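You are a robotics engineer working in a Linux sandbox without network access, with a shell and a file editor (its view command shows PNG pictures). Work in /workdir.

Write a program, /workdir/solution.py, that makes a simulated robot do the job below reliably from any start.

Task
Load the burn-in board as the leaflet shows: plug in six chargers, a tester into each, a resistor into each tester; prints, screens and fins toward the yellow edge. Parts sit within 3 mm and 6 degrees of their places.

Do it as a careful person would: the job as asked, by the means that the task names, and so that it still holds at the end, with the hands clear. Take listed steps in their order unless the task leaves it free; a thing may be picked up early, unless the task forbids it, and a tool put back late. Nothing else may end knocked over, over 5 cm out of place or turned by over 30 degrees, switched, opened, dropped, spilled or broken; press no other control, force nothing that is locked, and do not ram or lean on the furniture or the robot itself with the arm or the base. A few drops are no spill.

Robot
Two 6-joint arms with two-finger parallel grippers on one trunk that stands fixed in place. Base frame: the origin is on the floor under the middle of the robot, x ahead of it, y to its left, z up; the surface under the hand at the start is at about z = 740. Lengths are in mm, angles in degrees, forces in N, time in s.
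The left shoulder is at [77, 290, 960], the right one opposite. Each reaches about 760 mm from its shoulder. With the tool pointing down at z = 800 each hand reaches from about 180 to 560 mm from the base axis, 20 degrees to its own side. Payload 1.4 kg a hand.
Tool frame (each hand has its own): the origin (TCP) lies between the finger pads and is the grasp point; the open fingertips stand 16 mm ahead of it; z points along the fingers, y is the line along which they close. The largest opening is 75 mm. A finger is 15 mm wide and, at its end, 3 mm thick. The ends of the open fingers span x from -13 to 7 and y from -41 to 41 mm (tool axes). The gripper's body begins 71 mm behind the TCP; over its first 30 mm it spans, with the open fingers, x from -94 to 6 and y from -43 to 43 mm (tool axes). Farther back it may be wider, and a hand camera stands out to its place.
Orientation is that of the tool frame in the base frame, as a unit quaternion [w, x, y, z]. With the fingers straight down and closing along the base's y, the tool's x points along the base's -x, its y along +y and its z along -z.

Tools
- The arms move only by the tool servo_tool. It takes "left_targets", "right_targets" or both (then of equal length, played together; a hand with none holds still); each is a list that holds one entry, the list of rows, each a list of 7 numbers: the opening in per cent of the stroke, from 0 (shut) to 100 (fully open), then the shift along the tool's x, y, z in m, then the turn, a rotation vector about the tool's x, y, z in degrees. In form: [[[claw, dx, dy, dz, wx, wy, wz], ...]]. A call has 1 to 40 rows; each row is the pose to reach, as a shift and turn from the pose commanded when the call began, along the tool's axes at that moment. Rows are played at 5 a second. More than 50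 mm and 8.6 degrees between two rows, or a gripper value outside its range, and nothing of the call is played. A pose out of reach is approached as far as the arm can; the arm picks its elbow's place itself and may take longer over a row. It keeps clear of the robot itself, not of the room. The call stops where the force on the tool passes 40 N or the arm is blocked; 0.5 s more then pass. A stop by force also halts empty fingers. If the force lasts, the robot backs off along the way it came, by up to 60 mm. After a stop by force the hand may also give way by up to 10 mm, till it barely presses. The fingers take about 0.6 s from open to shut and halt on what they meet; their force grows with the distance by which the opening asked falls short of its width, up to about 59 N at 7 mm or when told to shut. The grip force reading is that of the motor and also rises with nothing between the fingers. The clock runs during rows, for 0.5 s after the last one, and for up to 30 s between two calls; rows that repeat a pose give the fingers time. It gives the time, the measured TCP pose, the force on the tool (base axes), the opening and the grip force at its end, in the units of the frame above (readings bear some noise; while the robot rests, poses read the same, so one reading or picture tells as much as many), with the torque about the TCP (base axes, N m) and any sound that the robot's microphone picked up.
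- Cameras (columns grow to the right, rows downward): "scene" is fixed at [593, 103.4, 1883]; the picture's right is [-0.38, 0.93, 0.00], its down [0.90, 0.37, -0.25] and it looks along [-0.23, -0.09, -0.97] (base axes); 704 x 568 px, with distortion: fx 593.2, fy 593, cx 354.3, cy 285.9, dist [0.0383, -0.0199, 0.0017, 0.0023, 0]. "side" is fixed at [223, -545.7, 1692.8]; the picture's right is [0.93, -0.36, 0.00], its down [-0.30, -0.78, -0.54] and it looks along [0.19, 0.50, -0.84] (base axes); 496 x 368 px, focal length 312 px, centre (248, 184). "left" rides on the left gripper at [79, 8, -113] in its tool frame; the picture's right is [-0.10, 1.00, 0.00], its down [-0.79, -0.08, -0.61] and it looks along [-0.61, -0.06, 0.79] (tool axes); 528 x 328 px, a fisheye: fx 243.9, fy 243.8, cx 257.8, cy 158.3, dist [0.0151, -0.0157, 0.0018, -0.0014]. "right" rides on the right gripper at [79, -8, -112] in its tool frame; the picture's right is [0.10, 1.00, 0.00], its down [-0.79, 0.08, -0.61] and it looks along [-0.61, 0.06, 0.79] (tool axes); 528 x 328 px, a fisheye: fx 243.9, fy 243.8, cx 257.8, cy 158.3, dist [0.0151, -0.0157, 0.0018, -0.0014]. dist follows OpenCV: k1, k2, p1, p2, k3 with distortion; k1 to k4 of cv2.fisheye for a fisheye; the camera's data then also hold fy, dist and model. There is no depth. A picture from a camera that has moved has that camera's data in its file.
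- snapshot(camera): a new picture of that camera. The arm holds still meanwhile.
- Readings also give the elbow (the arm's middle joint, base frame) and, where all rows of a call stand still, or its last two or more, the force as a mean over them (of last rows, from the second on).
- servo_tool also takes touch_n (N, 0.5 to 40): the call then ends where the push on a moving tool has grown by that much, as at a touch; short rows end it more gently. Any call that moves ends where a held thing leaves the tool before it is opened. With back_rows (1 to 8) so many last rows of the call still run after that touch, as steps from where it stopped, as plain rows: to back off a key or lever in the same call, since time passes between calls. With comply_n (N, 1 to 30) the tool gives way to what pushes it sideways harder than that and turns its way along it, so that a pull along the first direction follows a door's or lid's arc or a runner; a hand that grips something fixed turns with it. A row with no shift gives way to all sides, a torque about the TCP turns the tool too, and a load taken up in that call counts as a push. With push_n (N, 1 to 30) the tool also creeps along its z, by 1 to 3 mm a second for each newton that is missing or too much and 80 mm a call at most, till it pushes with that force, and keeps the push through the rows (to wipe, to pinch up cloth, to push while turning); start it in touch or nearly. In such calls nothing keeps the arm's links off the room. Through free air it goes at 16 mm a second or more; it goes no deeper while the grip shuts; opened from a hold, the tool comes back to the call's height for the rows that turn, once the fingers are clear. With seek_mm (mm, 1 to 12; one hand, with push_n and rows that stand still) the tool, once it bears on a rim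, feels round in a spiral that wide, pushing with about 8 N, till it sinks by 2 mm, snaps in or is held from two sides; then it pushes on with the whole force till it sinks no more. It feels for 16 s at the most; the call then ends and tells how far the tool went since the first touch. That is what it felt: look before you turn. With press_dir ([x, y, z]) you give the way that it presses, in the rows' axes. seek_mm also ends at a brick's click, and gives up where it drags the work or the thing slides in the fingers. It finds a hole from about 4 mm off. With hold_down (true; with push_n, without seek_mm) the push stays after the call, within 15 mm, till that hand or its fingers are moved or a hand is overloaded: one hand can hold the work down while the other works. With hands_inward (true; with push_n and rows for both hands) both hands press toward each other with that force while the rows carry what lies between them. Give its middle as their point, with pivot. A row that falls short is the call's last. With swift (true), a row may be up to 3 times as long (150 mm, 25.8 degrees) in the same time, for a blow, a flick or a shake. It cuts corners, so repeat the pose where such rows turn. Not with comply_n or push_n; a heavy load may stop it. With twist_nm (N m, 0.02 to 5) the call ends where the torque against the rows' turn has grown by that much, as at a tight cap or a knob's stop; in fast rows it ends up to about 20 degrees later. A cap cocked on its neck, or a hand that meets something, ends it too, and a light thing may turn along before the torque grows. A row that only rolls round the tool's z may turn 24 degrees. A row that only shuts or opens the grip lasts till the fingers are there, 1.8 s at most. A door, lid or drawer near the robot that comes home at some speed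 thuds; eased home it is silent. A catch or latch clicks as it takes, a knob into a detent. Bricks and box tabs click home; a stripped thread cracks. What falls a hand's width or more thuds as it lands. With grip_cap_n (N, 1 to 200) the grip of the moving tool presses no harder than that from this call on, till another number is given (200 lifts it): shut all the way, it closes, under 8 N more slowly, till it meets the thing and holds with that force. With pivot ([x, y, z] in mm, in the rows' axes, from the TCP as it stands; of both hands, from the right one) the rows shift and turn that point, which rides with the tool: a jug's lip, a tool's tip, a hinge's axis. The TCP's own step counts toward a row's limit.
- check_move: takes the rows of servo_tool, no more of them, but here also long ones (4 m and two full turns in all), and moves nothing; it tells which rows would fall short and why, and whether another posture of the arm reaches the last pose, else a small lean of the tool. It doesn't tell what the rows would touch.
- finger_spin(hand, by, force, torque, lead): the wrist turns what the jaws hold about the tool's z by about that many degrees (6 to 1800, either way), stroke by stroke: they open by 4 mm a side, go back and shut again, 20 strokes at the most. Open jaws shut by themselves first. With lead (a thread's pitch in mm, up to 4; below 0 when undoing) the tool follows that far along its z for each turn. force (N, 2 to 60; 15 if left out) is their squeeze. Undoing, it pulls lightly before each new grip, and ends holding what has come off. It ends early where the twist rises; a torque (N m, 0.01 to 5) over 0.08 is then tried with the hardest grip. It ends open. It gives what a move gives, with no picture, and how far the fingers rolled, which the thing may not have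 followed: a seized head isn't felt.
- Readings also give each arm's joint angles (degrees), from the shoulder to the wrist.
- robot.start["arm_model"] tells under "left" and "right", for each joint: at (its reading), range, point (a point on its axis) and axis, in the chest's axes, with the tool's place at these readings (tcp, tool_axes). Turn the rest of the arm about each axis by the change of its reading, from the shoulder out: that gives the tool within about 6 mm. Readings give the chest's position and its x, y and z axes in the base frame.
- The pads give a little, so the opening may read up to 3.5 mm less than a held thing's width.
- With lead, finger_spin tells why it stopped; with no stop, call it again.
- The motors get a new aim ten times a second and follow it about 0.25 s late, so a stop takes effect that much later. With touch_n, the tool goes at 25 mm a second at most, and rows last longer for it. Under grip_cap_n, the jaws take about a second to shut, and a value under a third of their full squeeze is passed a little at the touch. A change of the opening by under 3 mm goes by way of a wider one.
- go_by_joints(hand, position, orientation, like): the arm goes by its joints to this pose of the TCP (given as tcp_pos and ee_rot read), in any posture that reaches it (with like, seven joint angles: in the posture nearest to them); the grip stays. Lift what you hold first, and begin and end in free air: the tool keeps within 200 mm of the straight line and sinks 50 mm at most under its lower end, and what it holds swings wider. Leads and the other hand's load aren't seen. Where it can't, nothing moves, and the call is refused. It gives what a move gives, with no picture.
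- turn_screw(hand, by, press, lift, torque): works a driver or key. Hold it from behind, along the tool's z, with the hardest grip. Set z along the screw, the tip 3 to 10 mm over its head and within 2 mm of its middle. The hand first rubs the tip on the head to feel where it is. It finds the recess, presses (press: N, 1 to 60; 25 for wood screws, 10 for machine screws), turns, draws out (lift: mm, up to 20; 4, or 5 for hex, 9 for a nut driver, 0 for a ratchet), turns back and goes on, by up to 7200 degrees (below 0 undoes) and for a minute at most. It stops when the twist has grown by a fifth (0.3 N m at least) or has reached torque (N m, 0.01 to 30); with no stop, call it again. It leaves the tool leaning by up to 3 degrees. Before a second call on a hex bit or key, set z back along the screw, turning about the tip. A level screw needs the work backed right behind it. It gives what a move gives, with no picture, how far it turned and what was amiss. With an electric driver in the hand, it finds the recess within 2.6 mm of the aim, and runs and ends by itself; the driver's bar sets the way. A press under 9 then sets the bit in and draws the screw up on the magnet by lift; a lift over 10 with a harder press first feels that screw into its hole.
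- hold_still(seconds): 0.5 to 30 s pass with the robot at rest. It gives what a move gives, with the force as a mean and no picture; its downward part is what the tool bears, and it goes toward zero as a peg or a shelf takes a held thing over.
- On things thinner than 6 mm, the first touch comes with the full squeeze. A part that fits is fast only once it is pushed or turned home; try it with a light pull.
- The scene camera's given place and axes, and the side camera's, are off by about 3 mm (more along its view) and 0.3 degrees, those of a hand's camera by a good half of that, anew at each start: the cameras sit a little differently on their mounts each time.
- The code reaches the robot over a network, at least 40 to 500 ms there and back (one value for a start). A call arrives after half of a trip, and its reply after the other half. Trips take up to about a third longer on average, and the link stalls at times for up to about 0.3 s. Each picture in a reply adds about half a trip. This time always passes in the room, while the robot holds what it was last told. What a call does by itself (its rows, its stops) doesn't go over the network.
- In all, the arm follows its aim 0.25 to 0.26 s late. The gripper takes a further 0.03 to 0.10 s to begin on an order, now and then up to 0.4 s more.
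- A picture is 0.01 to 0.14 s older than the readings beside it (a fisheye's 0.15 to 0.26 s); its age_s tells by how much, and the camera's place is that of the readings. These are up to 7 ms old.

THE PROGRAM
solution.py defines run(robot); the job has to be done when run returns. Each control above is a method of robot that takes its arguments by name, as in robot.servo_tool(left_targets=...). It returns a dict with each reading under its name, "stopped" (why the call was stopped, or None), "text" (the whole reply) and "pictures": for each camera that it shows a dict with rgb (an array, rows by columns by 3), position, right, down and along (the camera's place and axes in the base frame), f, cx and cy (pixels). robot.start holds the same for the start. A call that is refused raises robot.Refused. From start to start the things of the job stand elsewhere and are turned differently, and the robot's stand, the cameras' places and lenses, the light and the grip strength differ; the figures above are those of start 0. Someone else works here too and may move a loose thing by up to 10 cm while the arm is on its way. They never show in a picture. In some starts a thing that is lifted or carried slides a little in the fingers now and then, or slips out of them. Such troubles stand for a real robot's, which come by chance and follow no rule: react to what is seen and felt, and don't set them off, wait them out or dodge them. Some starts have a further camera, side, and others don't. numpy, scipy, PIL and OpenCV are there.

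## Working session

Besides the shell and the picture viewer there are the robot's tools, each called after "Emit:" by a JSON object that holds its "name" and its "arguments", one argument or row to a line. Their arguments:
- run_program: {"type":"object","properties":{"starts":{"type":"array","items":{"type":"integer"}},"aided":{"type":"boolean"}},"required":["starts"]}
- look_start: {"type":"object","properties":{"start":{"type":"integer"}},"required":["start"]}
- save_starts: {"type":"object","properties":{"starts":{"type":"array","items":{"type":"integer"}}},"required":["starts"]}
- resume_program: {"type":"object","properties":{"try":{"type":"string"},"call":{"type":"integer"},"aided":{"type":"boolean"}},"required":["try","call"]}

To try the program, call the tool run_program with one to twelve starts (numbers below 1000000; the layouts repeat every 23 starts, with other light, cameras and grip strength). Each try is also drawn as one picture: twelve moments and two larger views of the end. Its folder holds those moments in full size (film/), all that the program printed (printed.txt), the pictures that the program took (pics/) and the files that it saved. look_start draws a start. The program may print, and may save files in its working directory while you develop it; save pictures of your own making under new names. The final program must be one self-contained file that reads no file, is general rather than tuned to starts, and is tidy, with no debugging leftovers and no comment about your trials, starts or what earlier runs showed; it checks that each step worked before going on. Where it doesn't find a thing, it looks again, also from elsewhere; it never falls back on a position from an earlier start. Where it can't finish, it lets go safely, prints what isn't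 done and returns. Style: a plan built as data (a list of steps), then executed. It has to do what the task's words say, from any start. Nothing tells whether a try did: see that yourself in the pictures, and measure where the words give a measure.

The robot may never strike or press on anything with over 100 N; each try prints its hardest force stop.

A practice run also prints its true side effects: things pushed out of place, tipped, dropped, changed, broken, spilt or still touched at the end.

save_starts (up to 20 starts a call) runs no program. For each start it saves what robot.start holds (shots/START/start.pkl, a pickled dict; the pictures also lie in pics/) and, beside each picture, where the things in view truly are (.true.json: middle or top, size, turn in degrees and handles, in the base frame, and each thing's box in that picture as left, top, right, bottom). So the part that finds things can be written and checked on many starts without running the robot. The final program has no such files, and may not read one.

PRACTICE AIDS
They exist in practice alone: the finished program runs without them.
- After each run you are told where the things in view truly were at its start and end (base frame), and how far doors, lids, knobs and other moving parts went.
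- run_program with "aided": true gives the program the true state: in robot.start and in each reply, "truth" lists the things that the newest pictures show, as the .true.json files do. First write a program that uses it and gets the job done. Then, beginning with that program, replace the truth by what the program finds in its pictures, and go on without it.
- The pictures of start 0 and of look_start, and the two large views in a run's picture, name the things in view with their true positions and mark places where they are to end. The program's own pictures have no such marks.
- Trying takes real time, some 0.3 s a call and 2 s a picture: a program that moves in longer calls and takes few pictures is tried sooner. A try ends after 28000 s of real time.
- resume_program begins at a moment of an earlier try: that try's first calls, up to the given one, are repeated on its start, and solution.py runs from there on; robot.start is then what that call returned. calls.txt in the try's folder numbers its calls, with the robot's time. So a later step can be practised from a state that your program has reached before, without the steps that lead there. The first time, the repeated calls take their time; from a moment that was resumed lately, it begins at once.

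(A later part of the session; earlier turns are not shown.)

```bash
cd /workdir && cat dev/arm.py
```

```text
# ---------------------------------------------------------------- what is known of the table

PLAY = np.array([0.4, 0.4, 0.1, 0.7, 1.0, 2.0])     # of a part in its seat
CREEP = np.array([0.4, 0.2, 0.4, 0.5, 1.0, 0.5])    # of a part that is held firmly
SLIDE = np.array([5, 0.5, 5, 1, 10, 2.0])           # of a part that slides in the fingers
SHOVE = np.array([5, 5, 3, 2, 2, 6.0])              # of a loose part between two pictures


class Trouble(Exception):
    """A step cannot go on as planned."""


class Lost(Trouble):
    """A station, or some of its parts, are not where they were."""

    def __init__(self, station, *parts):
        super().__init__(f'a {parts[0].kind} is not where it was' if parts else f'the camera does not find the {station}')
        self.station, self.parts = station, parts


@dataclass(eq=False)
class Place:
    """Where a part rests: in a slot of a station, or loose on the mat, whose frame is the board's."""

    station: str
    pose: np.ndarray
    slot: int = None
    home: bool = False    # pressed in where it belongs


def seat(kind, station, slot, home=False):
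    return Place(station, pose([*SLOTS[station][slot], KINDS[kind].levels[station]]), slot, home)


class Part:
    def __init__(self, kind, slot):
        self.kind, self.spec, self.shape = kind, KINDS[kind], SHAPES[kind]
        self.middle, self.tip = self.spec.size[2] / 2 * Z, -self.spec.plug * Z
        self.tried = []    # the grasps that were tried on it as it lay loose
        self.put(seat(kind, self.spec.tray, slot))

    def put(self, place, lost_at=None):
        """With no place, the part is held, or it went astray at the given point."""
        self.place, self.station, self.home = place, place and place.station, bool(place and place.home)
        self.last_place, self.lost_at = place or self.last_place, lost_at
        self.missed, self.searches = False, 0
        self.play, self.spread = np.zeros(6), PLAY
        if (self.kind, self.station) == ('resistor', 'board'):
            self.spread = PLAY * [2.5, 2, 1, 1.4, 1.4, 1]

    @property
    def pose(self):
        return self.place.pose @ twist(self.play)

    @property
    def stances(self):
        """The poses in which it rests on level ground, with its middle over the origin: on any side but its plug."""
        hull = ConvexHull(self.shape.corners - self.middle).equations
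        faces = [hull[(hull[:, :3] @ side / -hull[:, 3]).argmax()] for side in (X, -X, Y, -Y, Z)]
        return [pose(-face[3] * Z, Rotation.align_vectors(-Z, face[:3])[0].as_matrix()) @ pose(-self.middle) for face in faces]


class World:
    def __init__(self):
        self.stations = {}
        self.parts = [Part(kind, slot) for kind in KINDS for slot in range(6)]

    def on(self, station, slot=None):
        return [part for part in self.parts if part.station == station and slot in (None, part.place.slot)]

    def waiting(self, kind):
        return [part for part in self.parts if part.kind == kind and part.station in SLOTS and not part.home]

    def lacking(self, socket):
        """The kinds of part that a socket still needs, from the lowest up."""
        return [kind for kind in KINDS if not any(part.home and part.kind == kind for part in self.on('board', socket))]

    def items(self, station, but=None):
        parts = [(part.shape, part.pose) for part in self.on(station) if part is not but]
        return parts if station == MAT else [(SHAPES[station], np.eye(4))] + parts

    def everything(self):
        frames = {**self.stations, MAT: self.stations['board']}
        return [item for station, frame in frames.items() for item in moved(frame, self.items(station))]

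    def free_seats(self, part):
        return [seat(part.kind, station, slot) for station in dict.fromkeys([part.spec.shelf, part.spec.tray])
                for slot in range(6) if not self.on(station, slot)]


class Calibration:
    """Learns from the hand's pictures how an arm's true pose differs from its readings (a Kalman filter).

    It holds each joint's error as a linear function of all joints, a further error near the present posture,
    the tool's error, and how each station is shifted from where the scene camera saw it.
    """

    JOINTS, LOCAL, TOOL = slice(0, 42), slice(42, 48), slice(48, 54)
    STATIONS = {name: slice(54 + 6 * k, 60 + 6 * k) for k, name in enumerate(SLOTS)}
    JOINT_SPREAD = np.outer([1.5, 3, 5, 5, 4, 6], [1] + [0.12] * 6).ravel()
    LOCAL_SPREAD = np.array([0.3, 0.3, 0.4, 0.5, 0.5, 0.5])
    STATION_SPREAD = np.array([6, 6, 0.5, 0.05, 0.05, 1.5])
    NOISE = np.diag([0.01] * 3 + [0.005] * 3)

    def __init__(self, hand):
        self.hand, self.middle = hand, np.array([-15 * SIDE[hand], 35, 0, 25, 0, 0])
        spread = np.r_[self.JOINT_SPREAD, self.LOCAL_SPREAD, 2, 2, 2, 1, 1, 1, np.tile(self.STATION_SPREAD, len(SLOTS))]
        self.x, self.cov, self.last = np.zeros(len(spread)), np.diag(spread ** 2), self.middle

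    def terms(self, q):
        return np.insert((q - self.middle) / 30, 0, 1, axis=-1)

    def memory(self, q):
        return np.exp(-norm(q - self.last, axis=-1, keepdims=True) / 40)

    def offsets(self, q):
        return self.terms(q) @ self.x[self.JOINTS].reshape(6, 7).T + self.memory(q) * self.x[self.LOCAL]

    def tool(self, q):
        return forward(self.hand, q + self.offsets(q))[0] @ twist(self.x[self.TOOL])

    def joints(self, T):
        q = true = inverse(self.hand, T @ inv(twist(self.x[self.TOOL])))
        for _ in range(4):
            q = true - self.offsets(q)
        return q

    def shift(self, station):
        return twist(self.x[self.STATIONS[station]])

    def forget(self, station):
        k = self.STATIONS[station]
        self.x[k] = self.cov[k] = self.cov[:, k] = 0
        self.cov[k, k] = np.diag(self.STATION_SPREAD ** 2)

    def loosen(self, station, spread):
        """Allow that a tray has been moved; the board is bolted down."""
        if station != 'board':
            k = self.STATIONS[station]
            self.cov[k, k] += np.diag(spread) ** 2

    def slopes(self, q, station, frame):
        T, J = forward(self.hand, q + self.offsets(q))
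        J = np.vstack([np.radians(T[:3, :3].T @ J[:3]), T[:3, :3].T @ J[3:]])
        H = np.zeros((6, len(self.x)))
        H[:, self.JOINTS], H[:, self.LOCAL], H[:, self.TOOL] = np.kron(J, self.terms(q)), J, np.eye(6)
        H[:, self.STATIONS[station]] = -adjoint(inv(self.tool(q)) @ frame)
        return H

    def arrive(self, q, station, frame):
        """Pass on to a new posture, and tell how unsure the tool's pose in the station is there."""
        self.loosen(station, self.STATION_SPREAD / 10)
        keep = np.ones(len(self.x))
        keep[self.LOCAL] = kept = self.memory(q)
        self.x, self.cov, self.last = keep * self.x, np.outer(keep, keep) * self.cov, q
        self.cov[self.LOCAL, self.LOCAL] += np.diag(self.LOCAL_SPREAD ** 2) * (1.3 - kept ** 2)
        H = self.slopes(q, station, frame)
        return np.sqrt(np.diag(H @ self.cov @ H.T))

    def learn(self, q, station, frame, seen, cov):
        H, news, noise = self.slopes(q, station, frame), untwist(inv(self.tool(q)) @ frame @ seen), cov + self.NOISE
        if news @ inv(H @ self.cov @ H.T + noise) @ news > 40:
            TRACE('surprise', station, news)
            self.loosen(station, [30, 30, 0, 0, 0, 15])
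        gain = self.cov @ H.T @ inv(H @ self.cov @ H.T + noise)
        self.x, self.cov = self.x + gain @ news, self.cov - gain @ H @ self.cov
        self.cov = (self.cov + self.cov.T) / 2


# ---------------------------------------------------------------- one arm

class Arm:
    """Moves an arm to true poses, although its joints are soft and stick: each joint is given an aim of its own."""

    STIFFNESS = np.array([80, 80, 80, 18, 18, 18])    # N m per radian
    PACE = np.array([4.3, 4.3, 6, 6, 6, 6])           # degrees a row
    SAG = np.array([0, -0.2, -0.2, 0, 0, 0])
    BASE, SHOULDER = np.eye(6)[:2]

    def __init__(self, robot, hand):
        self.robot, self.hand, self.other = robot, hand, None
        self.opening, self.snapped = 75.0, False
        self.take(robot.start)
        self.aim, self.aim_known = self.motors, False
        self.mount = self.given_mount = inv(self.reading) @ Picture(robot.start['pictures'][hand]).pose
        self.calibration = Calibration(hand)
        self.breakaway = np.full((2, 2), 2.0)    # the lead that frees each of two wrist joints, either way
        self.held = self.held_width = None

    def take(self, reply):
        turn = Rotation.from_quat(np.roll(reply[self.hand + '_ee_rot'], -1))
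        self.reading = pose(reply[self.hand + '_tcp_pos'], turn.as_matrix())
        self.width = reply[self.hand + '_grip_width']
        self.snapped |= 'snap' in str(reply.get('heard'))
        TRACE('heard', self, reply)
        return reply

    @property
    def motors(self):
        return inverse(self.hand, self.reading)

    @property
    def q(self):
        """The links' angles: the motors', less the play and the give of the gears."""
        q = self.motors
        lead = self.aim - q
        return q - self.BASE * (0.13 * np.tanh(lead[0] / 0.1) + 0.12 * lead[0]) - self.SHOULDER * 0.07 * lead[1]

    @property
    def slack(self):
        """The aim at which no joint is strained and the base joint rests against one side of its play."""
        q = self.q
        return q + self.BASE * np.copysign(0.42, self.aim[0] - q[0])

    @property
    def tool(self):
        return self.calibration.tool(self.q)

    def levers(self, point):
        """How far a point of the tool goes for a degree of each joint."""
        J = forward(self.hand, self.q + self.calibration.offsets(self.q))[1]
        return np.radians(J[:3] + np.cross(J[3:].T, self.tool[:3, :3] @ point).T)

    def strain(self, T):
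        """How near a pose is to the ends of the arm's reach and joints, or to the trunk: 0 is easy, over 1 is too near."""
        q = self.calibration.joints(T)
        elbow = (q + self.calibration.offsets(q).clip(None, 0))[..., 2]
        spare = np.minimum(np.delete(q - JOINT_MIN, 2, axis=-1).min(-1), (JOINT_MAX - q).min(-1))
        camera, inward = (T @ self.mount)[..., :2, 3], -SIDE[self.hand] * q[..., 0]
        room = np.minimum(norm(camera - shoulder(self.hand)[:2], axis=-1), norm(camera, axis=-1) - 50)
        return np.max([((-25 - elbow) / 35) ** 3, 1.25 - spare / 20, (170 - room) / 45, (inward - 55) / 10], 0).clip(0)

    @staticmethod
    def friction(q):
        """How far each joint trails its aim."""
        return np.array([0.6, 0.6 + 0.025 * max(q[1], 0), 1.0, 1.3, 1.2, 0.7])

    def lose_load(self):
        part, self.held = self.held, None
        part.put(None, self.tool[:3, 3])
        return part

    def check_grip(self):
        if self.held and self.width < self.held_width / 2:
            raise Trouble(f'the {self.lose_load().kind} has slipped out')

    def jump(self, q):
        """Command joint angles outright; this also settles what the command is after a stop."""
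        T = forward(self.hand, q)[0]
        turn = np.roll(Rotation.from_matrix(T[:3, :3]).as_quat(), 1)
        try:
            reply = self.take(self.robot.go_by_joints(hand=self.hand, position=T[:3, 3].tolist(), orientation=turn.tolist()))
        except self.robot.Refused:
            TRACE('REFUSED')
            return
        self.aim, self.aim_known = (self.motors, False) if reply['stopped'] else (q, True)

    def play(self, aims):
        """Play joint aims as rows; tell whether all were reached."""
        if not self.aim_known:
            self.jump(self.aim)
        aims, path = np.clip(aims, JOINT_MIN, JOINT_MAX), [forward(self.hand, self.aim)[0]]
        for q in aims:
            path += between(path[-1], forward(self.hand, q)[0], 45, 7.5)
        for first in range(1, len(path), 40):
            shifts = [untwist(inv(path[first - 1]) @ T) / np.repeat([1000, 1], 3) for T in path[first:first + 40]]
            rows = [[float(self.opening / 0.75), *shift.tolist()] for shift in shifts]
            reply = self.take(self.robot.servo_tool(**{self.hand + '_targets': [rows]}))
            if reply['stopped'] or 'out of reach' in reply['text']:
                TRACE('STOP', reply['stopped'] or reply['text'].split('out of reach')[1][:130])
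                reply = self.robot.hold_still(seconds=0.8)
                for arm in (self, self.other):
                    arm.take(reply)
                    arm.aim, arm.aim_known = arm.motors, False
                self.check_grip()
                return False
        self.aim = aims[-1]
        return True

    def aims(self, goals, step):
        """Aims that lead straight through true poses, each ahead by as much as its joint's friction holds it back."""
        T, last, aims = self.tool, self.q, []
        lean = np.sign(self.aim[0] - last[0])
        for goal in goals:
            way = between(T, goal, step, 5)
            for T in way:
                q = self.calibration.joints(T)
                sense = np.clip((q - last) * len(way) / 0.3, -1, 1)
                lean = np.sign(sense[0]) if abs(sense[0]) > 0.3 else lean
                sense[0] = lean * max(abs(sense[0]), 0.7)
                aims += list(np.linspace(last, q, 2 + int(abs(q - last).max() / 8))[1:] + self.SAG + self.friction(q) * sense)
                last = q
        return aims + aims[-1:] * 2

    def move(self, *goals):
        """Go through poses at an even pace, easing into every change of it, lest the soft arm swing."""
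        aims = np.array([self.aim, *self.aims(goals, 35)])
        times = np.r_[0, np.cumsum((abs(np.diff(aims, axis=0)) / self.PACE).max(1))]
        rows = np.arange(-2, times[-1] + 5)
        return self.play(np.transpose([np.convolve(np.interp(rows, times, joint), [0.25] * 4, 'valid') for joint in aims.T]))

    def crossing(self, start, goal):
        """Poses on the line between two, turned the way that keeps the wrist within its range."""
        ends = self.calibration.joints(start), self.calibration.joints(goal)
        n = 2 + int(abs(ends[1] - ends[0])[3:].max() / 45)
        points, postures = np.linspace(start[:3, 3], goal[:3, 3], n), np.linspace(*ends, n)
        return [start] + [pose(p, self.calibration.tool(q)[:3, :3]) for p, q in zip(points, postures)][1:-1] + [goal]

    def reach(self, goal, step=10):
        """Go up or down to a pose, stopping rather short of it, and make up the height with the shoulder."""
        sense = np.sign(goal[2, 3] - self.tool[2, 3])
        self.play(self.aims([up(2 - 2 * sense) @ goal], step))
        for _ in range(3):
            short = goal[2, 3] - self.tool[2, 3]
            if short * sense < 2.5 + sense:
                break
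            self.play([self.aim + self.SHOULDER * np.clip(short, -8, 15) / self.levers(np.zeros(3))[2, 1]] * 2)

    def nudge(self, point, target, way, tolerance, pulses=8):
        """Pulse the wrist until a point of the tool lies on the line through the target along the given way."""
        flat = np.c_[np.eye(2), -way[:2] / way[2]]
        for _ in range(pulses):
            miss = flat @ (target - apply(self.tool, point))
            if norm(miss) < tolerance:
                break
            levers, slack = flat @ self.levers(point)[:, 3:5], self.slack
            wanted = np.clip(inv(levers) @ miss, -2, 2)
            wanted *= abs(wanted) * norm(levers, axis=0) > 0.6 * tolerance
            case = [0, 1], (wanted > 0).astype(int)
            pulse = np.sign(wanted) * self.breakaway[case] + 1.1 * wanted + 0.5 * np.tanh(wanted / 0.6)
            self.play([slack + np.r_[0, 0, 0, turn, 0] for turn in (pulse, wanted, wanted)])
            got = inv(levers) @ (miss - flat @ (target - apply(self.tool, point)))
            short = (wanted - got) * np.sign(wanted) / (abs(wanted) + abs(got) + 0.1)
            self.breakaway[case] = np.clip(self.breakaway[case] + 0.4 * short, 1.2, 3.2)

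    def bearing(self, point, force):
        """How far the joints' aims must lead for a point of the tool to bear down with this force."""
        return np.degrees(np.degrees(-self.levers(point)[2]) * force / 1000 / self.STIFFNESS)

    def land(self, point, sink):
        """Lower a point of the tool by about so many mm with the shoulder alone, and bear down lightly."""
        q = self.slack
        lowered = self.SHOULDER * (self.friction(q)[1] - sink / self.levers(point)[2, 1])
        self.play([q + lowered * k for k in (0.7, 0.85, 1, 1.1)]
                  + [q + lowered + self.bearing(point, force) for force in (3, 4.2, 5, 5)])

    def press(self, point, force):
        """Bear down for a second, and ease off."""
        self.play([self.slack + self.bearing(point, force * k) for k in (0.6, 0.85, 1, 1, 1, 1, 1, 1, 0.05, 0.05)])

    def relax(self):
        self.play([self.slack])

    def fingers(self, opening):
        self.opening = min(opening, 75)
        self.play([self.slack] * 4)


class Hand(Arm):
    """An arm with its camera, which tells where the tool is among the things and how a part lies in the fingers."""

    def __init__(self, robot, hand, world):
        super().__init__(robot, hand)
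        self.world = world
        self.grip = self.load = None    # the held part's pose in the tool: as it came to lie, and as last seen
        self.skin = self.last_picture = None

    def frame(self, station):
        station = 'board' if station == MAT else station
        return self.world.stations[station] @ self.calibration.shift(station)

    def where(self, thing):
        """The pose of a part or a place, as this arm reckons it."""
        return self.frame(thing.station) @ thing.pose

    def things(self, first=MAT, but=None):
        """All that stands on the table, beginning with one station."""
        return [item for station in dict.fromkeys([first, *self.world.stations, MAT])
                for item in moved(self.frame(station), self.world.items(station, but))]

    def scene(self, first, tool):
        """All that the camera may see with the tool at this pose: the gripper, its load, one station, the rest."""
        own = [(gripper(self.width), np.eye(4))] + ([(self.held.shape, self.load)] if self.held else [])
        return moved(inv(self.mount), own + moved(inv(tool), self.things(first)))

    def picture(self):
        """A picture taken after the arm has come to rest."""
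        for _ in range(3):
            pic, before = Picture(self.robot.snapshot(camera=self.hand)['pictures'][self.hand]), self.reading
            self.reading = pic.pose @ inv(self.given_mount)
            if norm((self.reading - before)[:3, 3]) < 1.5:
                break
        return pic

    def find_fingers(self):
        """Learn from the fingers' edges how the camera sits on its mount."""
        T = inv(self.mount)
        spread = [1.5, 1.5, 2.5, 0.2, 0.2, 0.2]
        fit, T = fit_item(self.picture(), [(gripper(self.width), T)], 0, np.eye(4), T, spread, (6, 4, 2))
        TRACE('fingers', fit.x.round(1), round(fit.share, 2))
        if fit.share > 0.5:
            self.mount = inv(T)

    def fit_station(self, pic, station, tool, wanted):
        """Fit the tool's pose in a station: first with its parts as last seen, then with each part free in its seat."""
        parts = self.world.on(station)
        plays = np.ravel([part.play for part in parts])

        def place(x):
            blocks = (x if len(x) > 6 else np.r_[x, plays]).reshape(-1, 6)
            T, placed = inv(tool @ twist(blocks[0])), []
            for k, local in enumerate([np.eye(4)] + [part.place.pose @ twist(b) for part, b in zip(parts, blocks[1:])]):
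                slopes = np.eye(6, len(x), 6 * k)
                slopes[:, :6] = -adjoint(inv(T @ local))
                placed.append((inv(self.mount) @ T @ local, slopes))
            return placed

        items, spread = self.scene(station, self.frame(station) @ tool), [8, 8, 8, 3, 3, 3]
        rigid = fit_edges(pic, items, wanted, place, spread, (6, 3))
        spread = np.concatenate([spread] + [part.spread for part in parts])
        return fit_edges(pic, items, wanted, place, spread, (2.5, 1.5), np.r_[rigid.x, plays])

    def locate(self, pic, station, widenings=(0, 1, 3, 6), least=0):
        """Learn where the tool is in a station, searching ever more widely; return the parts that don't show."""
        q, frame, parts = self.q, self.frame(station), self.world.on(station)
        doubt = self.calibration.arrive(q, station, frame)
        expected, best = inv(frame) @ self.tool, None
        wanted = np.arange(1 + len(parts)) + (2 if self.held else 1)
        for widen in widenings:
            tool, wide = expected, (min(doubt[:3].max(), 10) + 2 * widen, min(doubt[3:].max(), 4) + widen / 2)
            for spread in (wide, (3, 1.5)) if widen else ():
                items = self.scene(station, frame @ tool)
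                tool = tool @ inv(fit_colours(pic, items, wanted, inv(self.mount), np.repeat(spread, 3)))
            fit = self.fit_station(pic, station, tool, wanted)
            TRACE('look', self, pic, station, tool, fit, widen)
            tool = tool @ twist(fit.x[:6])
            likely = (abs(untwist(inv(expected) @ tool)) < 3 * doubt + np.repeat([14, 6], 3)).all()
            if likely and fit.share > 0.55 and fit.worth > (best.worth if best else least):
                best, seen = fit, tool
                missing = [part for part, good, count in zip(parts, fit.good[1:], fit.count[1:])
                           if count > 25 and good < 0.3 * count]
                enough = 0.8 if doubt.max() > 5 and not widen else 0.68
                if fit.good[0] >= 0.6 * fit.count[0] and fit.share > enough and (widen or not missing):
                    break
        if not best:
            raise Lost(station)
        self.calibration.learn(q, station, frame, seen, best.cov[:6, :6])
        for part, play in zip(parts, best.x[6:].reshape(-1, 6)):
            if part not in missing:
                part.play = play
        return missing

    def take_bearings(self, pic):
        """Away from the stations, learn where the tool is from those that show well."""
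        for station in self.world.stations:
            edges = apply(inv(self.tool @ self.mount) @ self.frame(station), SHAPES[station].edges['point'])
            if pic.shows(edges).mean() > 0.5:
                with suppress(Lost):
                    self.locate(pic, station, (0, 1), 25)

    def view(self):
        """A new picture, posed as this arm reckons, and all that should show in it."""
        pic = self.picture()
        self.take_bearings(pic)
        pic.pose = self.tool @ self.mount
        return pic, self.scene(MAT, self.tool)

    def take_up(self, part):
        """The fingers have shut on a part: note from the last picture how it lies in them."""
        self.grip = self.load = inv(self.tool) @ self.where(part)
        self.held, self.held_width = part, self.width
        part.put(None)
        self.skin = Skin(self.last_picture, self.scene(MAT, self.tool), 1)

    def track_load(self, pic):
        """Find the held part anew, since it may have slid in the fingers, and tell whether it shows."""
        items, frame = self.scene(MAT, self.tool), inv(self.mount)
        fit, load = fit_item(pic, items, 1, frame, self.grip, CREEP, (1.5, 1.5))
        if fit.share < 0.72 or (abs(fit.x) > 1.5 * CREEP).any():
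            by_skin = self.skin.find(pic, frame, self.load, 2 * SLIDE)
            for start, spread in ((by_skin, SLIDE * [0.4, 1, 0.4, 1, 0.4, 1]), (self.load, SLIDE)):
                slid, grip = fit_item(pic, items, 1, frame, start, spread, (2.5, 2, 1.5))
                TRACE('slid?', round(fit.share, 2), round(slid.share, 2), untwist(grip @ inv(self.load)))
                if slid.share > max(fit.share + 0.05, 0.35):
                    fit, load, self.grip = slid, grip, grip
        TRACE('load', fit)
        if fit.share > 0.35:
            self.load = load
        return fit.share > 0.35

    def track_loose(self, pic, part):
        """Find a loose part anew, and tell whether it is there."""
        frame = pose(apply(self.where(part), part.middle))
        local, items = inv(frame) @ self.where(part), self.scene(MAT, self.tool)
        seen_from = inv(self.tool @ self.mount) @ frame
        items.insert(1, items.pop(1 + self.world.on(MAT).index(part)))
        starts = local, fit_colours(pic, items, [1], seen_from, SHOVE) @ local
        fit, local = max((fit_item(pic, items, 1, seen_from, start, SHOVE, (4, 2.5, 1.5)) for start in starts),
                         key=lambda found: found[0].worth)
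        TRACE('loose', self, pic, part, fit, frame @ local)
        if fit.share > 0.35:
            part.put(Place(MAT, inv(self.frame(MAT)) @ frame @ local))
        return fit.share > 0.35

    def look(self, station, part=None):
        """Learn from a new picture where the tool, its load and a part to be picked are; return the parts that don't show."""
        self.check_grip()
        pic = self.last_picture = self.picture()
        if station == MAT:
            self.take_bearings(pic)
            missing = [part] if part and not self.track_loose(pic, part) else []
        else:
            missing = self.locate(pic, station)
        if self.held and not self.track_load(pic) and station != MAT:
            raise Trouble(f'the {self.held.kind} does not show between the fingers')
        return missing
```

```bash
cd /workdir && sed -n 1,300p dev/job.py
```

```text
# ---------------------------------------------------------------- choosing grasps and ways

PITCHES = np.arange(18, 64, 3)


@dataclass
class Carry:
    """One arm takes a part, with the tool at a pose in the part's frame, and brings it to a place."""

    cost: float
    arm: Hand
    part: Part
    grasp: np.ndarray
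    place: Place


def easiest(carries):
    return min(carries, key=lambda carry: carry.cost)


def pitched(pitch, turn=0):
    """The tool's orientation: pointing down, then pitched forward, then turned about the vertical."""
    return rot(turn * Z) @ rot(-pitch * Y) @ DOWN


def opening_for(part, grasp):
    return abs(grasp[:3, 1]).round() @ part.spec.size + part.spec.room


def awkwardness(arm, tools, openings, obstacles):
    """How awkward poses of the tool are, for the arm's joints or for want of room: 0 is easy, over 1 is too much."""
    points = np.array([apply(tool, outline(opening)) for tool, opening in zip(tools, openings)])
    room, tips = gaps(points, obstacles), outline(0)[:, 2] >= -30
    body = np.minimum(room, points[..., 2] - TABLE_Z)[:, ~tips].min(1)
    return np.max([arm.strain(tools), arm.strain(up(40) @ tools), 1.1 - body / 15, (2 - room[:, tips].min(1)) / 3], 0)


def grasp_costs(arm, part, place, grasps):
    """How awkward it is to handle a part at a place with each of these grasps; a loose part may cover the place."""
    T, costs = arm.where(place), np.full(len(grasps), np.inf)
    covered = clearance(apply(T, part.shape.edges['point']), moved(arm.frame(MAT), arm.world.items(MAT, part))) < 3
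    tools = T @ grasps
    fair = (tools[:, 2, 2] < -0.4) & (abs(tools[:, 2, 1]) < 0.65)
    if fair.any() and (place is part.place or not covered):
        openings = [opening_for(part, grasp) for grasp in grasps[fair]]
        costs[fair] = awkwardness(arm, tools[fair], openings, arm.things(but=part))
    return costs + 2 * tools[:, 2, 1] ** 2 + covered


def route(arms, parts, goal):
    """The easiest carry of a seated part toward a socket: straight there, or to a seat where the other arm takes over."""
    grasps, carries = np.array([pose(parts[0].spec.hold, pitched(pitch)) for pitch in PITCHES]), []
    shelves = [place for place in arms[0].world.free_seats(parts[0]) if place.station == parts[0].spec.shelf]

    def leg(arm, part, source, place):
        costs = np.maximum(*[grasp_costs(arm, part, end, grasps) for end in (source, place)]) + ((PITCHES - 30) / 40) ** 2
        return Carry(costs.min(), arm, part, grasps[costs.argmin()], place)

    for part, arm in product(parts, arms):
        carries.append(leg(arm, part, part.place, goal))
        for shelf in shelves if carries[-1].cost > 0.6 else ():
            carry = leg(arm, part, part.place, shelf)
            cost = max(carry.cost, leg(arm.other, part, shelf, goal).cost)
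            carries.append(replace(carry, cost=max(cost + 0.1, 0.6 + 0.1 * cost)))
    return easiest(carries)


def clear_spot(obstacles, liked):
    spots = np.array([*liked, TABLE_Z]) + list(product(range(-60, 41, 20), range(-150, 151, 30), [0]))
    return max(spots, key=lambda spot: min(clearance(spot[None], obstacles), 100) - 0.3 * norm(spot[:2] - liked))


def places_on_mat(arm, part):
    """A part on each of its faces and turned every way, at a clear spot before each arm and one between them."""
    spots = [clear_spot(arm.things(but=part), liked) for liked in ([370, -270], [320, 0], [370, 270])]
    return [Place(MAT, inv(arm.frame(MAT)) @ pose(spot, rot(turn * Z)) @ stance)
            for spot, stance, turn in product(spots, part.stances, range(0, 360, 30))]


def resting_place(arm, part, T):
    """The place of a part that is seen at about this pose: a seat, or flat on the mat, unless it leans on something."""
    for place in [part.last_place] * part.last_place.home + arm.world.free_seats(part):
        if (abs(untwist(inv(arm.where(place)) @ T)) < [14, 14, 5, 8, 8, 10]).all():
            return place
    if clearance(apply(T, part.shape.edges['point']), arm.things()) > 5:
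        stance = max(part.stances, key=lambda stance: stance[2, :3] @ T[2, :3])
        turn = T[:3, :3] @ stance[:3, :3].T
        yaw = np.degrees(np.arctan2(turn[1, 0] - turn[0, 1], turn[0, 0] + turn[1, 1]))
        T = pose([*apply(T, part.middle)[:2], TABLE_Z], rot(yaw * Z)) @ stance
    return Place(MAT, inv(arm.frame(MAT)) @ T)


def regrasp(arms, part):
    """The first of the easiest carries that bring a loose part into a seat, if need be by way of its other faces."""
    turns, pitches = np.array(list(product(range(0, 360, 90), range(-180, 180, 5)))).T
    grasps = np.array([pose(part.middle, pitched(*angles)) @ up(part.spec.size[0] / 3 - 16.5) for angles in zip(pitches, turns)])
    places = [part.place] + arms[0].world.free_seats(part) + places_on_mat(arms[0], part)
    costs = np.array([np.concatenate([grasp_costs(arm, part, place, grasps) for arm in arms]) for place in places])
    first, others = np.split(costs + 3 * costs ** 4, [1])
    for grasp in part.tried:
        first += np.tile(norm((grasps - grasp)[:, :3, :3], axis=(1, 2)) < 0.5, 2)
    to_go = np.array([np.inf if place.station == MAT else 0 for place in places[1:]])
    others[to_go == 0] += np.tile(np.where((turns == 0) & (pitches > 10), 0, np.inf), 2)
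    for _ in range(5):
        onward = (others + to_go[:, None]).min(0) + 1.5
        to_go = np.minimum(to_go, (others + onward).min(1))
    hold = (first + onward).argmin()
    place = 1 + (others[:, hold] + to_go).argmin()
    TRACE('regrasp', (first + onward).min().round(2), costs[[0, place], hold])
    return Carry(costs[[0, place], hold].max(), arms[hold // len(grasps)], part, grasps[hold % len(grasps)], places[place])


def gate(arm, T, margin=30):
    """The easiest pose at travelling height from which the hand points at what lies under a working pose."""
    points, obstacles, gates = outline(round(arm.width)), arm.things(), []
    tallest = max(apply(where, shape.corners)[:, 2].max() for shape, where in obstacles)
    rise = tallest + margin + (arm.held.spec.hold[2] + arm.held.spec.plug if arm.held else 25) - T[2, 3]
    if rise < 10:
        return up(max(rise, 0)) @ T
    axis, turn, across = T[:3, 1], T[:3, :3], unit(np.cross(Z, T[:3, 3] - shoulder(arm.hand)))
    if axis @ across < 0.55:
        axis, turn = across, Rotation.align_vectors(-Z, turn[:, 2])[0].as_matrix() @ turn
    for lean, swing in product(range(-56, 41, 8), (0, -20, 20)):
        R = rot(swing * Z) @ rot(lean * axis) @ turn
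        if R[2, 2] < -0.45:
            G = pose(T[:3, 3] - 30 * Z + R[:, 2] * (rise + 30) / R[2, 2], R)
            room = clearance(np.vstack([apply(way, points) for way in between(T, G, 25, 90)]), obstacles)
            steep = np.cross(axis, R[:, 2])[2] > -0.1
            cost = arm.strain(G) + max(1 - room / 15, 0) + max(3.4 - G[0, 3] / 100, 0) + 0.7 * steep
            gates.append((cost + (lean / 70) ** 2 + (swing / 40) ** 2, G))
    return min(gates, key=lambda found: found[0])[1]


def vantage(arm, spot, turn):
    """An easy pose from which the camera sees a spot from near by, and from one side."""
    out = spot - shoulder(arm.hand)
    turn += np.degrees(np.arctan2(out[1], out[0]))
    heights, pitches = np.array(list(product(range(45, 170, 20), range(0, 61, 10)))).T
    tools = np.array([pose(spot + height * Z, pitched(pitch, turn)) @ up(-30) for height, pitch in zip(heights, pitches)])
    costs = awkwardness(arm, up(-15) @ tools, [75] * len(tools), arm.things())
    return tools[np.argmin(costs ** 2 + heights / 200 + (pitches / 60) ** 2)]


# ---------------------------------------------------------------- handling

def fly(arm, goal):
    if not any(arm.move(*arm.crossing(gate(arm, arm.tool), goal)) for _ in range(2)):
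        raise Trouble(f'the {arm.hand} arm is held up on its way')


def park(arm, aside=450):
    rest = pose([310, aside * SIDE[arm.hand], 980], pitched(15))
    if norm((arm.tool - rest)[:3, 3]) > 70:
        if arm.world.stations.keys() == SLOTS.keys():
            fly(arm, rest)
        else:
            arm.jump(inverse(arm.hand, rest))


def travel(arm, goal):
    park(arm.other)
    fly(arm, goal)


def back_off(arm):
    if not arm.held and not arm.opening:
        arm.fingers(arm.width + 14)
    if arm.tool[2, 3] < TABLE_Z + 200:
        arm.reach(up(45) @ arm.tool, step=12)


def approach(arm, station, goal, opening=0, part=None, limit=np.inf):
    """Come down to a pose over a station, looking on the way that all is where it should be."""
    travel(arm, gate(arm, goal()))
    arm.opening = opening
    for legs in range(len(between(arm.tool, goal(), 130, 90)), -1, -1):
        missing = arm.look(station, part)
        if missing:
            raise Lost(station, *missing)
        if arm.strain(goal()) > limit:
            raise Trouble(f'the {arm.held.kind} has slid too far in the fingers')
        if legs:
            arm.move(arm.tool @ twist(untwist(inv(arm.tool) @ goal()) / legs))


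def way_out(arm, part, tool):
    """The shift, up along the fingers' faces, that takes the tool's fingertips clear of a part between them."""
    rise = apply(arm.where(part), part.shape.corners)[:, 2].max() + (38 if part.station == MAT else 25) - tool[2, 3]
    way = Z - tool[2, 1] * tool[:3, 1]
    return way * max(rise, 42) / way[2]


def pick(arm, part, grasp):
    station, opening, tcp = part.station, opening_for(part, grasp), np.zeros(3)

    def goal():
        return arm.where(part) @ grasp

    def above():
        return pose(way_out(arm, part, goal())) @ goal()

    approach(arm, station, above, opening, part)
    TRACE('at', arm, 'above', above)
    if norm((arm.tool - above())[:2, 3]) > 7 or abs(untwist(arm.tool @ inv(above()))[3:]).max() > 3:
        arm.move(above())
        arm.look(station, part)
    arm.nudge(tcp, goal()[:3, 3], way_out(arm, part, goal()), 3.5)
    arm.reach(goal(), step=12)
    if part in arm.look(station, part) or norm((arm.tool - goal())[:3, 3]) > 9:
        TRACE('at', arm, 'down', goal)
        raise Lost(station, part)
    TRACE('at', arm, 'down', goal)
    arm.nudge(tcp, goal()[:3, 3], Z, 1.2)
    arm.fingers(0)
    if not 0.62 < arm.width / (opening - part.spec.room) < 1.12:
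        TRACE('width', arm.width)
        raise Lost(station, part)
    arm.look(station, part)
    TRACE('at', arm, 'shut', goal)
    arm.take_up(part)
    TRACE('picked', arm)
    arm.reach(up(part.spec.plug + 25) @ arm.tool)


def release(arm, place):
    part, arm.held = arm.held, None
    part.put(place)
    arm.fingers(arm.held_width + part.spec.room - 1.5)
    arm.reach(pose(way_out(arm, part, arm.tool)) @ arm.tool, step=12)


def confirm(arm, part):
    if part in arm.look(part.station, part):
        part.put(None, arm.where(part)[:3, 3])
        raise Trouble(f'the {part.kind} has not stayed where it was put')


def lay(arm, place, limit):
    """Set the held part down on the mat."""
    part = arm.held

    def goal():
        return arm.where(place) @ inv(arm.load)

    def miss():
        return apply(inv(arm.frame(MAT)) @ arm.tool @ arm.load, part.middle) - apply(place.pose, part.middle)

    approach(arm, MAT, lambda: up(35) @ goal(), limit=limit)
    arm.reach(up(2) @ goal())
    TRACE('at', arm, 'over', goal)
    arm.land(apply(arm.load, part.middle), miss()[2] + 5)
    arm.relax()
    TRACE('at', arm, 'laid', goal)
    release(arm, Place(MAT, pose(miss() * [1, 1, 0]) @ place.pose))
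    confirm(arm, part)


def set_aside(arm):
    """Lower the held part to a clear spot of the mat, as it hangs, and let go."""
    tool = pose(clear_spot(arm.things(), [370, 270 * SIDE[arm.hand]]), pitched(10))
    tool = up(TABLE_Z + 1 - apply(tool @ arm.load, arm.held.shape.corners)[:, 2].min()) @ tool
    travel(arm, gate(arm, tool))
    arm.move(up(40) @ tool)
    arm.reach(tool, step=5)
    arm.fingers(arm.width + arm.lose_load().spec.room)
    arm.reach(up(60) @ arm.tool)


class Plugging:
    """Brings the held part's plug into a seat: lightly, or pressed home."""

    OFFSETS = (0, 0, 0.8, -0.8, 0, 1.5, -1.5, 2.3, -2.3, 0)

    def __init__(self, arm, place):
        self.arm, self.part, self.place = arm, arm.held, place

    def mouth(self):
        below = sorted(self.arm.world.on(self.place.station, self.place.slot), key=lambda part: part.pose[2, 3])
        return self.arm.where(below[-1]) @ up(below[-1].spec.size[2]) if below else self.arm.where(self.place)

    def tip(self):
        return apply(self.arm.load, self.part.tip)

    def way(self):
        """The way that the plug goes when the shoulder alone lifts it by a mm."""
        way = self.arm.levers(self.tip())[:, 1]
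        return way / way[2]

    def hover(self):
        return pose(4 * self.way()) @ self.mouth() @ pose(-self.part.tip) @ inv(self.arm.load)

    def miss(self):
        return untwist(inv(self.mouth()) @ self.arm.tool @ self.arm.load @ pose(self.part.tip))

    def aim(self, offset):
        """Hold the plug just over the mouth, offset in the direction that the camera judges least well."""
        arm = self.arm
        for _ in range(5):
```

```bash
cd /workdir && sed -n 300,560p dev/job.py
```

```text
        for _ in range(5):
            miss = self.miss()
            if not 1.2 < miss[2] < 8.5 or norm(miss[:2]) > 8 or abs(miss[3:]).max() > 2.5:
                if miss[2] < 14:
                    arm.reach(up(18 - miss[2]) @ arm.tool)
                    arm.move(up(16) @ self.hover())
                arm.reach(self.hover(), step=5)
            aside = offset * np.cross(arm.tool[:3, 1], Z)
            arm.nudge(self.tip(), self.mouth()[:3, 3] + aside, self.way(), 0.45)
            arm.look(self.place.station)
            gap = apply(arm.tool, self.tip()) - self.mouth()[:3, 3] - aside
            TRACE('at', arm, 'hover', np.r_[(gap - self.way() * gap[2])[:2], self.miss()[2:]])
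            if norm(gap - self.way() * gap[2]) < 0.7 and abs(self.miss()[3:]).max() < 3:
                break

    def enter(self):
        """Lower the plug, press it if it has found the mouth, and tell whether it is in."""
        arm, spec = self.arm, self.part.spec
        arm.land(arm.load[:3, 3], max(self.miss()[2], 0) + 2)
        arm.look(self.place.station)
        miss = self.miss()
        TRACE('at', arm, 'landed', miss)
        if norm(miss[:2]) > 6 or miss[2] > (-1.5 if norm(miss[:2]) < 2 else -4.5):
            return False
        for force in spec.forces if self.place.home else (8,):
            if arm.snapped or force > 21 and not -spec.plug - 6 < self.miss()[2] < -3:
                break
            arm.press(arm.load[:3, 3], force)
            TRACE('at', arm, f'press {force}', self.miss())
        arm.relax()
        arm.look(self.place.station)
        TRACE('at', arm, 'seated', self.miss() - np.r_[self.part.tip, 0, 0, 0])
        miss = self.miss()
        return arm.snapped or norm(miss[:2]) < 6 and miss[2] < (0.8 - spec.plug if self.place.home else -3.5)

    def let_go(self):
        """Set the part straight and release it; one that has not snapped in may stand proud of its seat."""
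        arm, part, place = self.arm, self.part, self.place
        if self.place.home:
            arm.nudge(apply(arm.load, 17 * Z), apply(arm.where(place), 17 * Z), Z, 1.8, pulses=2)
        proud = (inv(arm.where(place)) @ arm.tool @ arm.load)[2, 3]
        release(arm, place)
        if not arm.snapped:
            part.play[2], part.spread = proud, PLAY + [0, 0, 10, 0, 0, 0]
        confirm(arm, part)
        if not arm.snapped:
            if part.play[2] > 1.5:
                part.place = replace(place, pose=place.pose @ up(part.play[2]))
            part.play[2], part.spread = 0, PLAY
        TRACE('play', part.play, part.place.pose[2, 3].round(1), 'snapped' if arm.snapped else 'NO SNAP' * self.place.home)

    def run(self, limit):
        approach(self.arm, self.place.station, lambda: up(20) @ self.hover(), limit=limit)
        self.arm.snapped = False
        for offset in self.OFFSETS:
            self.aim(offset)
            if self.enter():
                return self.let_go()
            TRACE('AGAIN')
            self.arm.reach(up(18 - self.miss()[2]) @ self.arm.tool)
        raise Trouble(f'the {self.part.kind} does not enter')


def put(arm, place, limit=np.inf):
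    """Bring the held part to a place, unless that strains the arm beyond the limit."""
    if place.station == MAT:
        lay(arm, place, limit)
    else:
        Plugging(arm, place).run(limit)


def inspect(arm, part, spot, first):
    """Look at a spot from two sides, and tell whether the part is there."""
    arm.opening, views = 75, []
    travel(arm, gate(arm, vantage(arm, spot, -25)))
    for turn in (-25, 25):
        arm.move(vantage(arm, spot, turn))
        views.append(arm.view())
    T = PoseSearch(views, first, part.shape, part.middle, spot).run()
    TRACE('searched', arm, part, spot, views, T)
    if T is not None:
        part.put(resting_place(arm, part, T))
    return bool(part.place)


# ---------------------------------------------------------------- the job

class Job:
    def __init__(self, robot):
        self.robot, self.world = robot, World()
        self.cameras = [camera for camera in ('scene', 'side') if camera in robot.start['pictures']]
        self.first = {}    # each camera's overview before anything is touched
        self.arms = left, right = [Hand(robot, hand, self.world) for hand in SIDE]
        left.other, right.other = right, left

    def picture(self, camera):
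        return Picture(self.robot.snapshot(camera=camera)['pictures'][camera])

    def pictures(self):
        """The whole table from each fixed camera: with the arms out of the way, then with them elsewhere."""
        for aside, camera in product((450, 170), self.cameras):
            for arm in self.arms:
                park(arm, aside)
            yield camera, self.picture(camera)

    def survey(self, *stations):
        """Find where stations stand."""
        wanted = list(stations)
        for _, pic in self.pictures():
            for station in list(wanted):
                T, cost = find_on_table(pic, self.world.items(station))
                TRACE('found', station, untwist(T)[[0, 1, 5]], cost)
                if cost < 0.52:
                    wanted.remove(station)
                    self.world.stations[station] = T
                    for arm in self.arms:
                        arm.calibration.forget(station)
            if not wanted:
                return
        raise Trouble(f'no camera finds the {wanted[0]}')

    def search(self, part):
        """Find a part that has gone astray: at what is odd on the table, or where it was last."""
        tried, part.searches = [], part.searches + 1
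        for camera, pic in self.pictures():
            spots = Overview(pic, self.world.everything()).new_spots(self.first[camera], part.lost_at)
            for spot in [*spots[:2], np.append(part.lost_at[:2], TABLE_Z + 20), *spots[2:]]:
                arm = min(self.arms, key=lambda arm: norm(spot - shoulder(arm.hand)))
                if 240 < spot[0] < 700 and all(norm(spot - other) > 15 for other in tried):
                    tried.append(spot)
                    with self.coping(arm):
                        if inspect(arm, part, spot, self.first['scene']):
                            return
        print(f'a {part.kind} is not found')

    def look_again(self, lost, arm):
        """Find a station anew. A loose part that is missed has gone astray, and so has a seated one the second time."""
        for part in lost.parts:
            if part.missed or part.station == MAT:
                part.put(None, arm.where(part)[:3, 3])
            part.missed = True
        if lost.station != MAT:
            self.survey(lost.station)

    @contextmanager
    def coping(self, arm):
        """Where something goes wrong, say so, back off and look again."""
        try:
            yield
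        except Trouble as trouble:
            print(trouble)
            TRACE('trouble', self, arm, trouble)
            with suppress(Trouble):
                back_off(arm)
                if isinstance(trouble, Lost):
                    self.look_again(trouble, arm)

    def prepare(self):
        for arm in self.arms:
            park(arm)
            arm.find_fingers()
        self.survey(*SLOTS)
        self.first = {camera: Overview(self.picture(camera), self.world.everything()) for camera in self.cameras}

    def calibrate(self, hand, kind, sockets):
        """Look at the nearest tray and along the board, so that the arm's errors are known before it touches anything."""
        arm, spec = self.arms[list(SIDE).index(hand)], KINDS[kind]
        part, grasps = self.world.on(spec.tray)[1], np.array([pose(spec.hold + 35 * Z, pitched(p)) for p in PITCHES])
        for place, liked in zip([part.place] * 2 + [seat('charger', 'board', k) for k in sockets], (20, 42, 28, 44)):
            for pitch in (liked, 35, 50):
                with self.coping(arm):
                    costs = grasp_costs(arm, part, place, grasps) + ((PITCHES - pitch) / 40) ** 2
                    travel(arm, gate(arm, arm.where(place) @ grasps[costs.argmin()], 45))
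                    arm.look(place.station)
                    break
            else:
                raise Trouble(f'the {hand} arm does not find its bearings')

    def next_carry(self, kind, socket):
        """Loose parts are cleared first, if they are easy to take; of seated ones, those that are in front."""
        loose = [regrasp(self.arms, part) for part in self.world.on(MAT) if len(part.tried) < 10]
        if loose and easiest(loose).cost < 1:
            return easiest(loose)
        carries = [carry for carry in loose if carry.part.kind == kind]
        waiting = self.world.waiting(kind)
        if waiting:
            waiting = [part for part in waiting if part.station != part.spec.tray] or waiting
            front = min(part.place.pose[0, 3] for part in waiting)
            waiting = [part for part in waiting if part.place.pose[0, 3] == front]
            waiting = [part for part in waiting if kind == 'tester' and part.place.slot == socket and not loose] or waiting
            carries.append(route(self.arms, waiting, seat(kind, 'board', socket, home=True)))
        if not carries or easiest(carries).cost > 2.5:
            raise Trouble(f'no {kind} can be brought to socket {socket + 1}')
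        return easiest(carries)

    def carry_out(self, carry):
        """If the part can't be brought to its place, it goes to a free seat, or else onto the mat."""
        arm, part = carry.arm, carry.part
        TRACE('route', carry)
        if part.station == MAT:
            part.tried.append(carry.grasp)
        with self.coping(arm):
            pick(arm, part, carry.grasp)
            put(arm, carry.place, max(1, carry.cost + 0.3))
        if arm.held:
            seats = {place: grasp_costs(arm, part, place, inv(arm.load)[None])[0] for place in self.world.free_seats(part)}
            for place in sorted(seats, key=seats.get)[:2]:
                if arm.held and seats[place] < 1.3:
                    with self.coping(arm):
                        put(arm, place)
        if arm.held:
            with self.coping(arm):
                set_aside(arm)

    def load(self, kind, socket):
        """Fill a socket up to a part of this kind."""
        for _ in range(14):
            for part in self.world.parts:
                if part.lost_at is not None and part.searches < (1 if self.world.waiting(part.kind) else 2):
                    self.search(part)
            lacking = self.world.lacking(socket)
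            if kind not in lacking:
                return
            self.carry_out(self.next_carry(lacking[0], socket))
        raise Trouble(f'socket {socket + 1} does not take a {kind}')

    def finish(self):
        for arm in self.arms:
            with self.coping(arm):
                if arm.held:
                    set_aside(arm)
                park(arm)
        for socket in range(6):
            for kind in self.world.lacking(socket):
                print(f'not done: the {kind} of socket {socket + 1}')


PLAN = [(Job.prepare,),
        (Job.calibrate, 'right', 'resistor', (5, 3)),
        (Job.calibrate, 'left', 'charger', (0, 2)),
        *[(Job.load, 'charger', socket) for socket in reversed(range(6))],
        *[(Job.load, 'tester', socket) for socket in range(6)],
        *[(Job.load, 'resistor', socket) for socket in range(6)] * 2]    # the second round makes up for what is left


def run(robot):
    job = Job(robot)
    for step, *arguments in PLAN:
        TRACE('step', job, step, arguments)
        try:
            step(job, *arguments)
        except Trouble as trouble:
            print(trouble)
            if step is not Job.load or any(arm.held for arm in job.arms):
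                break
    job.finish()
```

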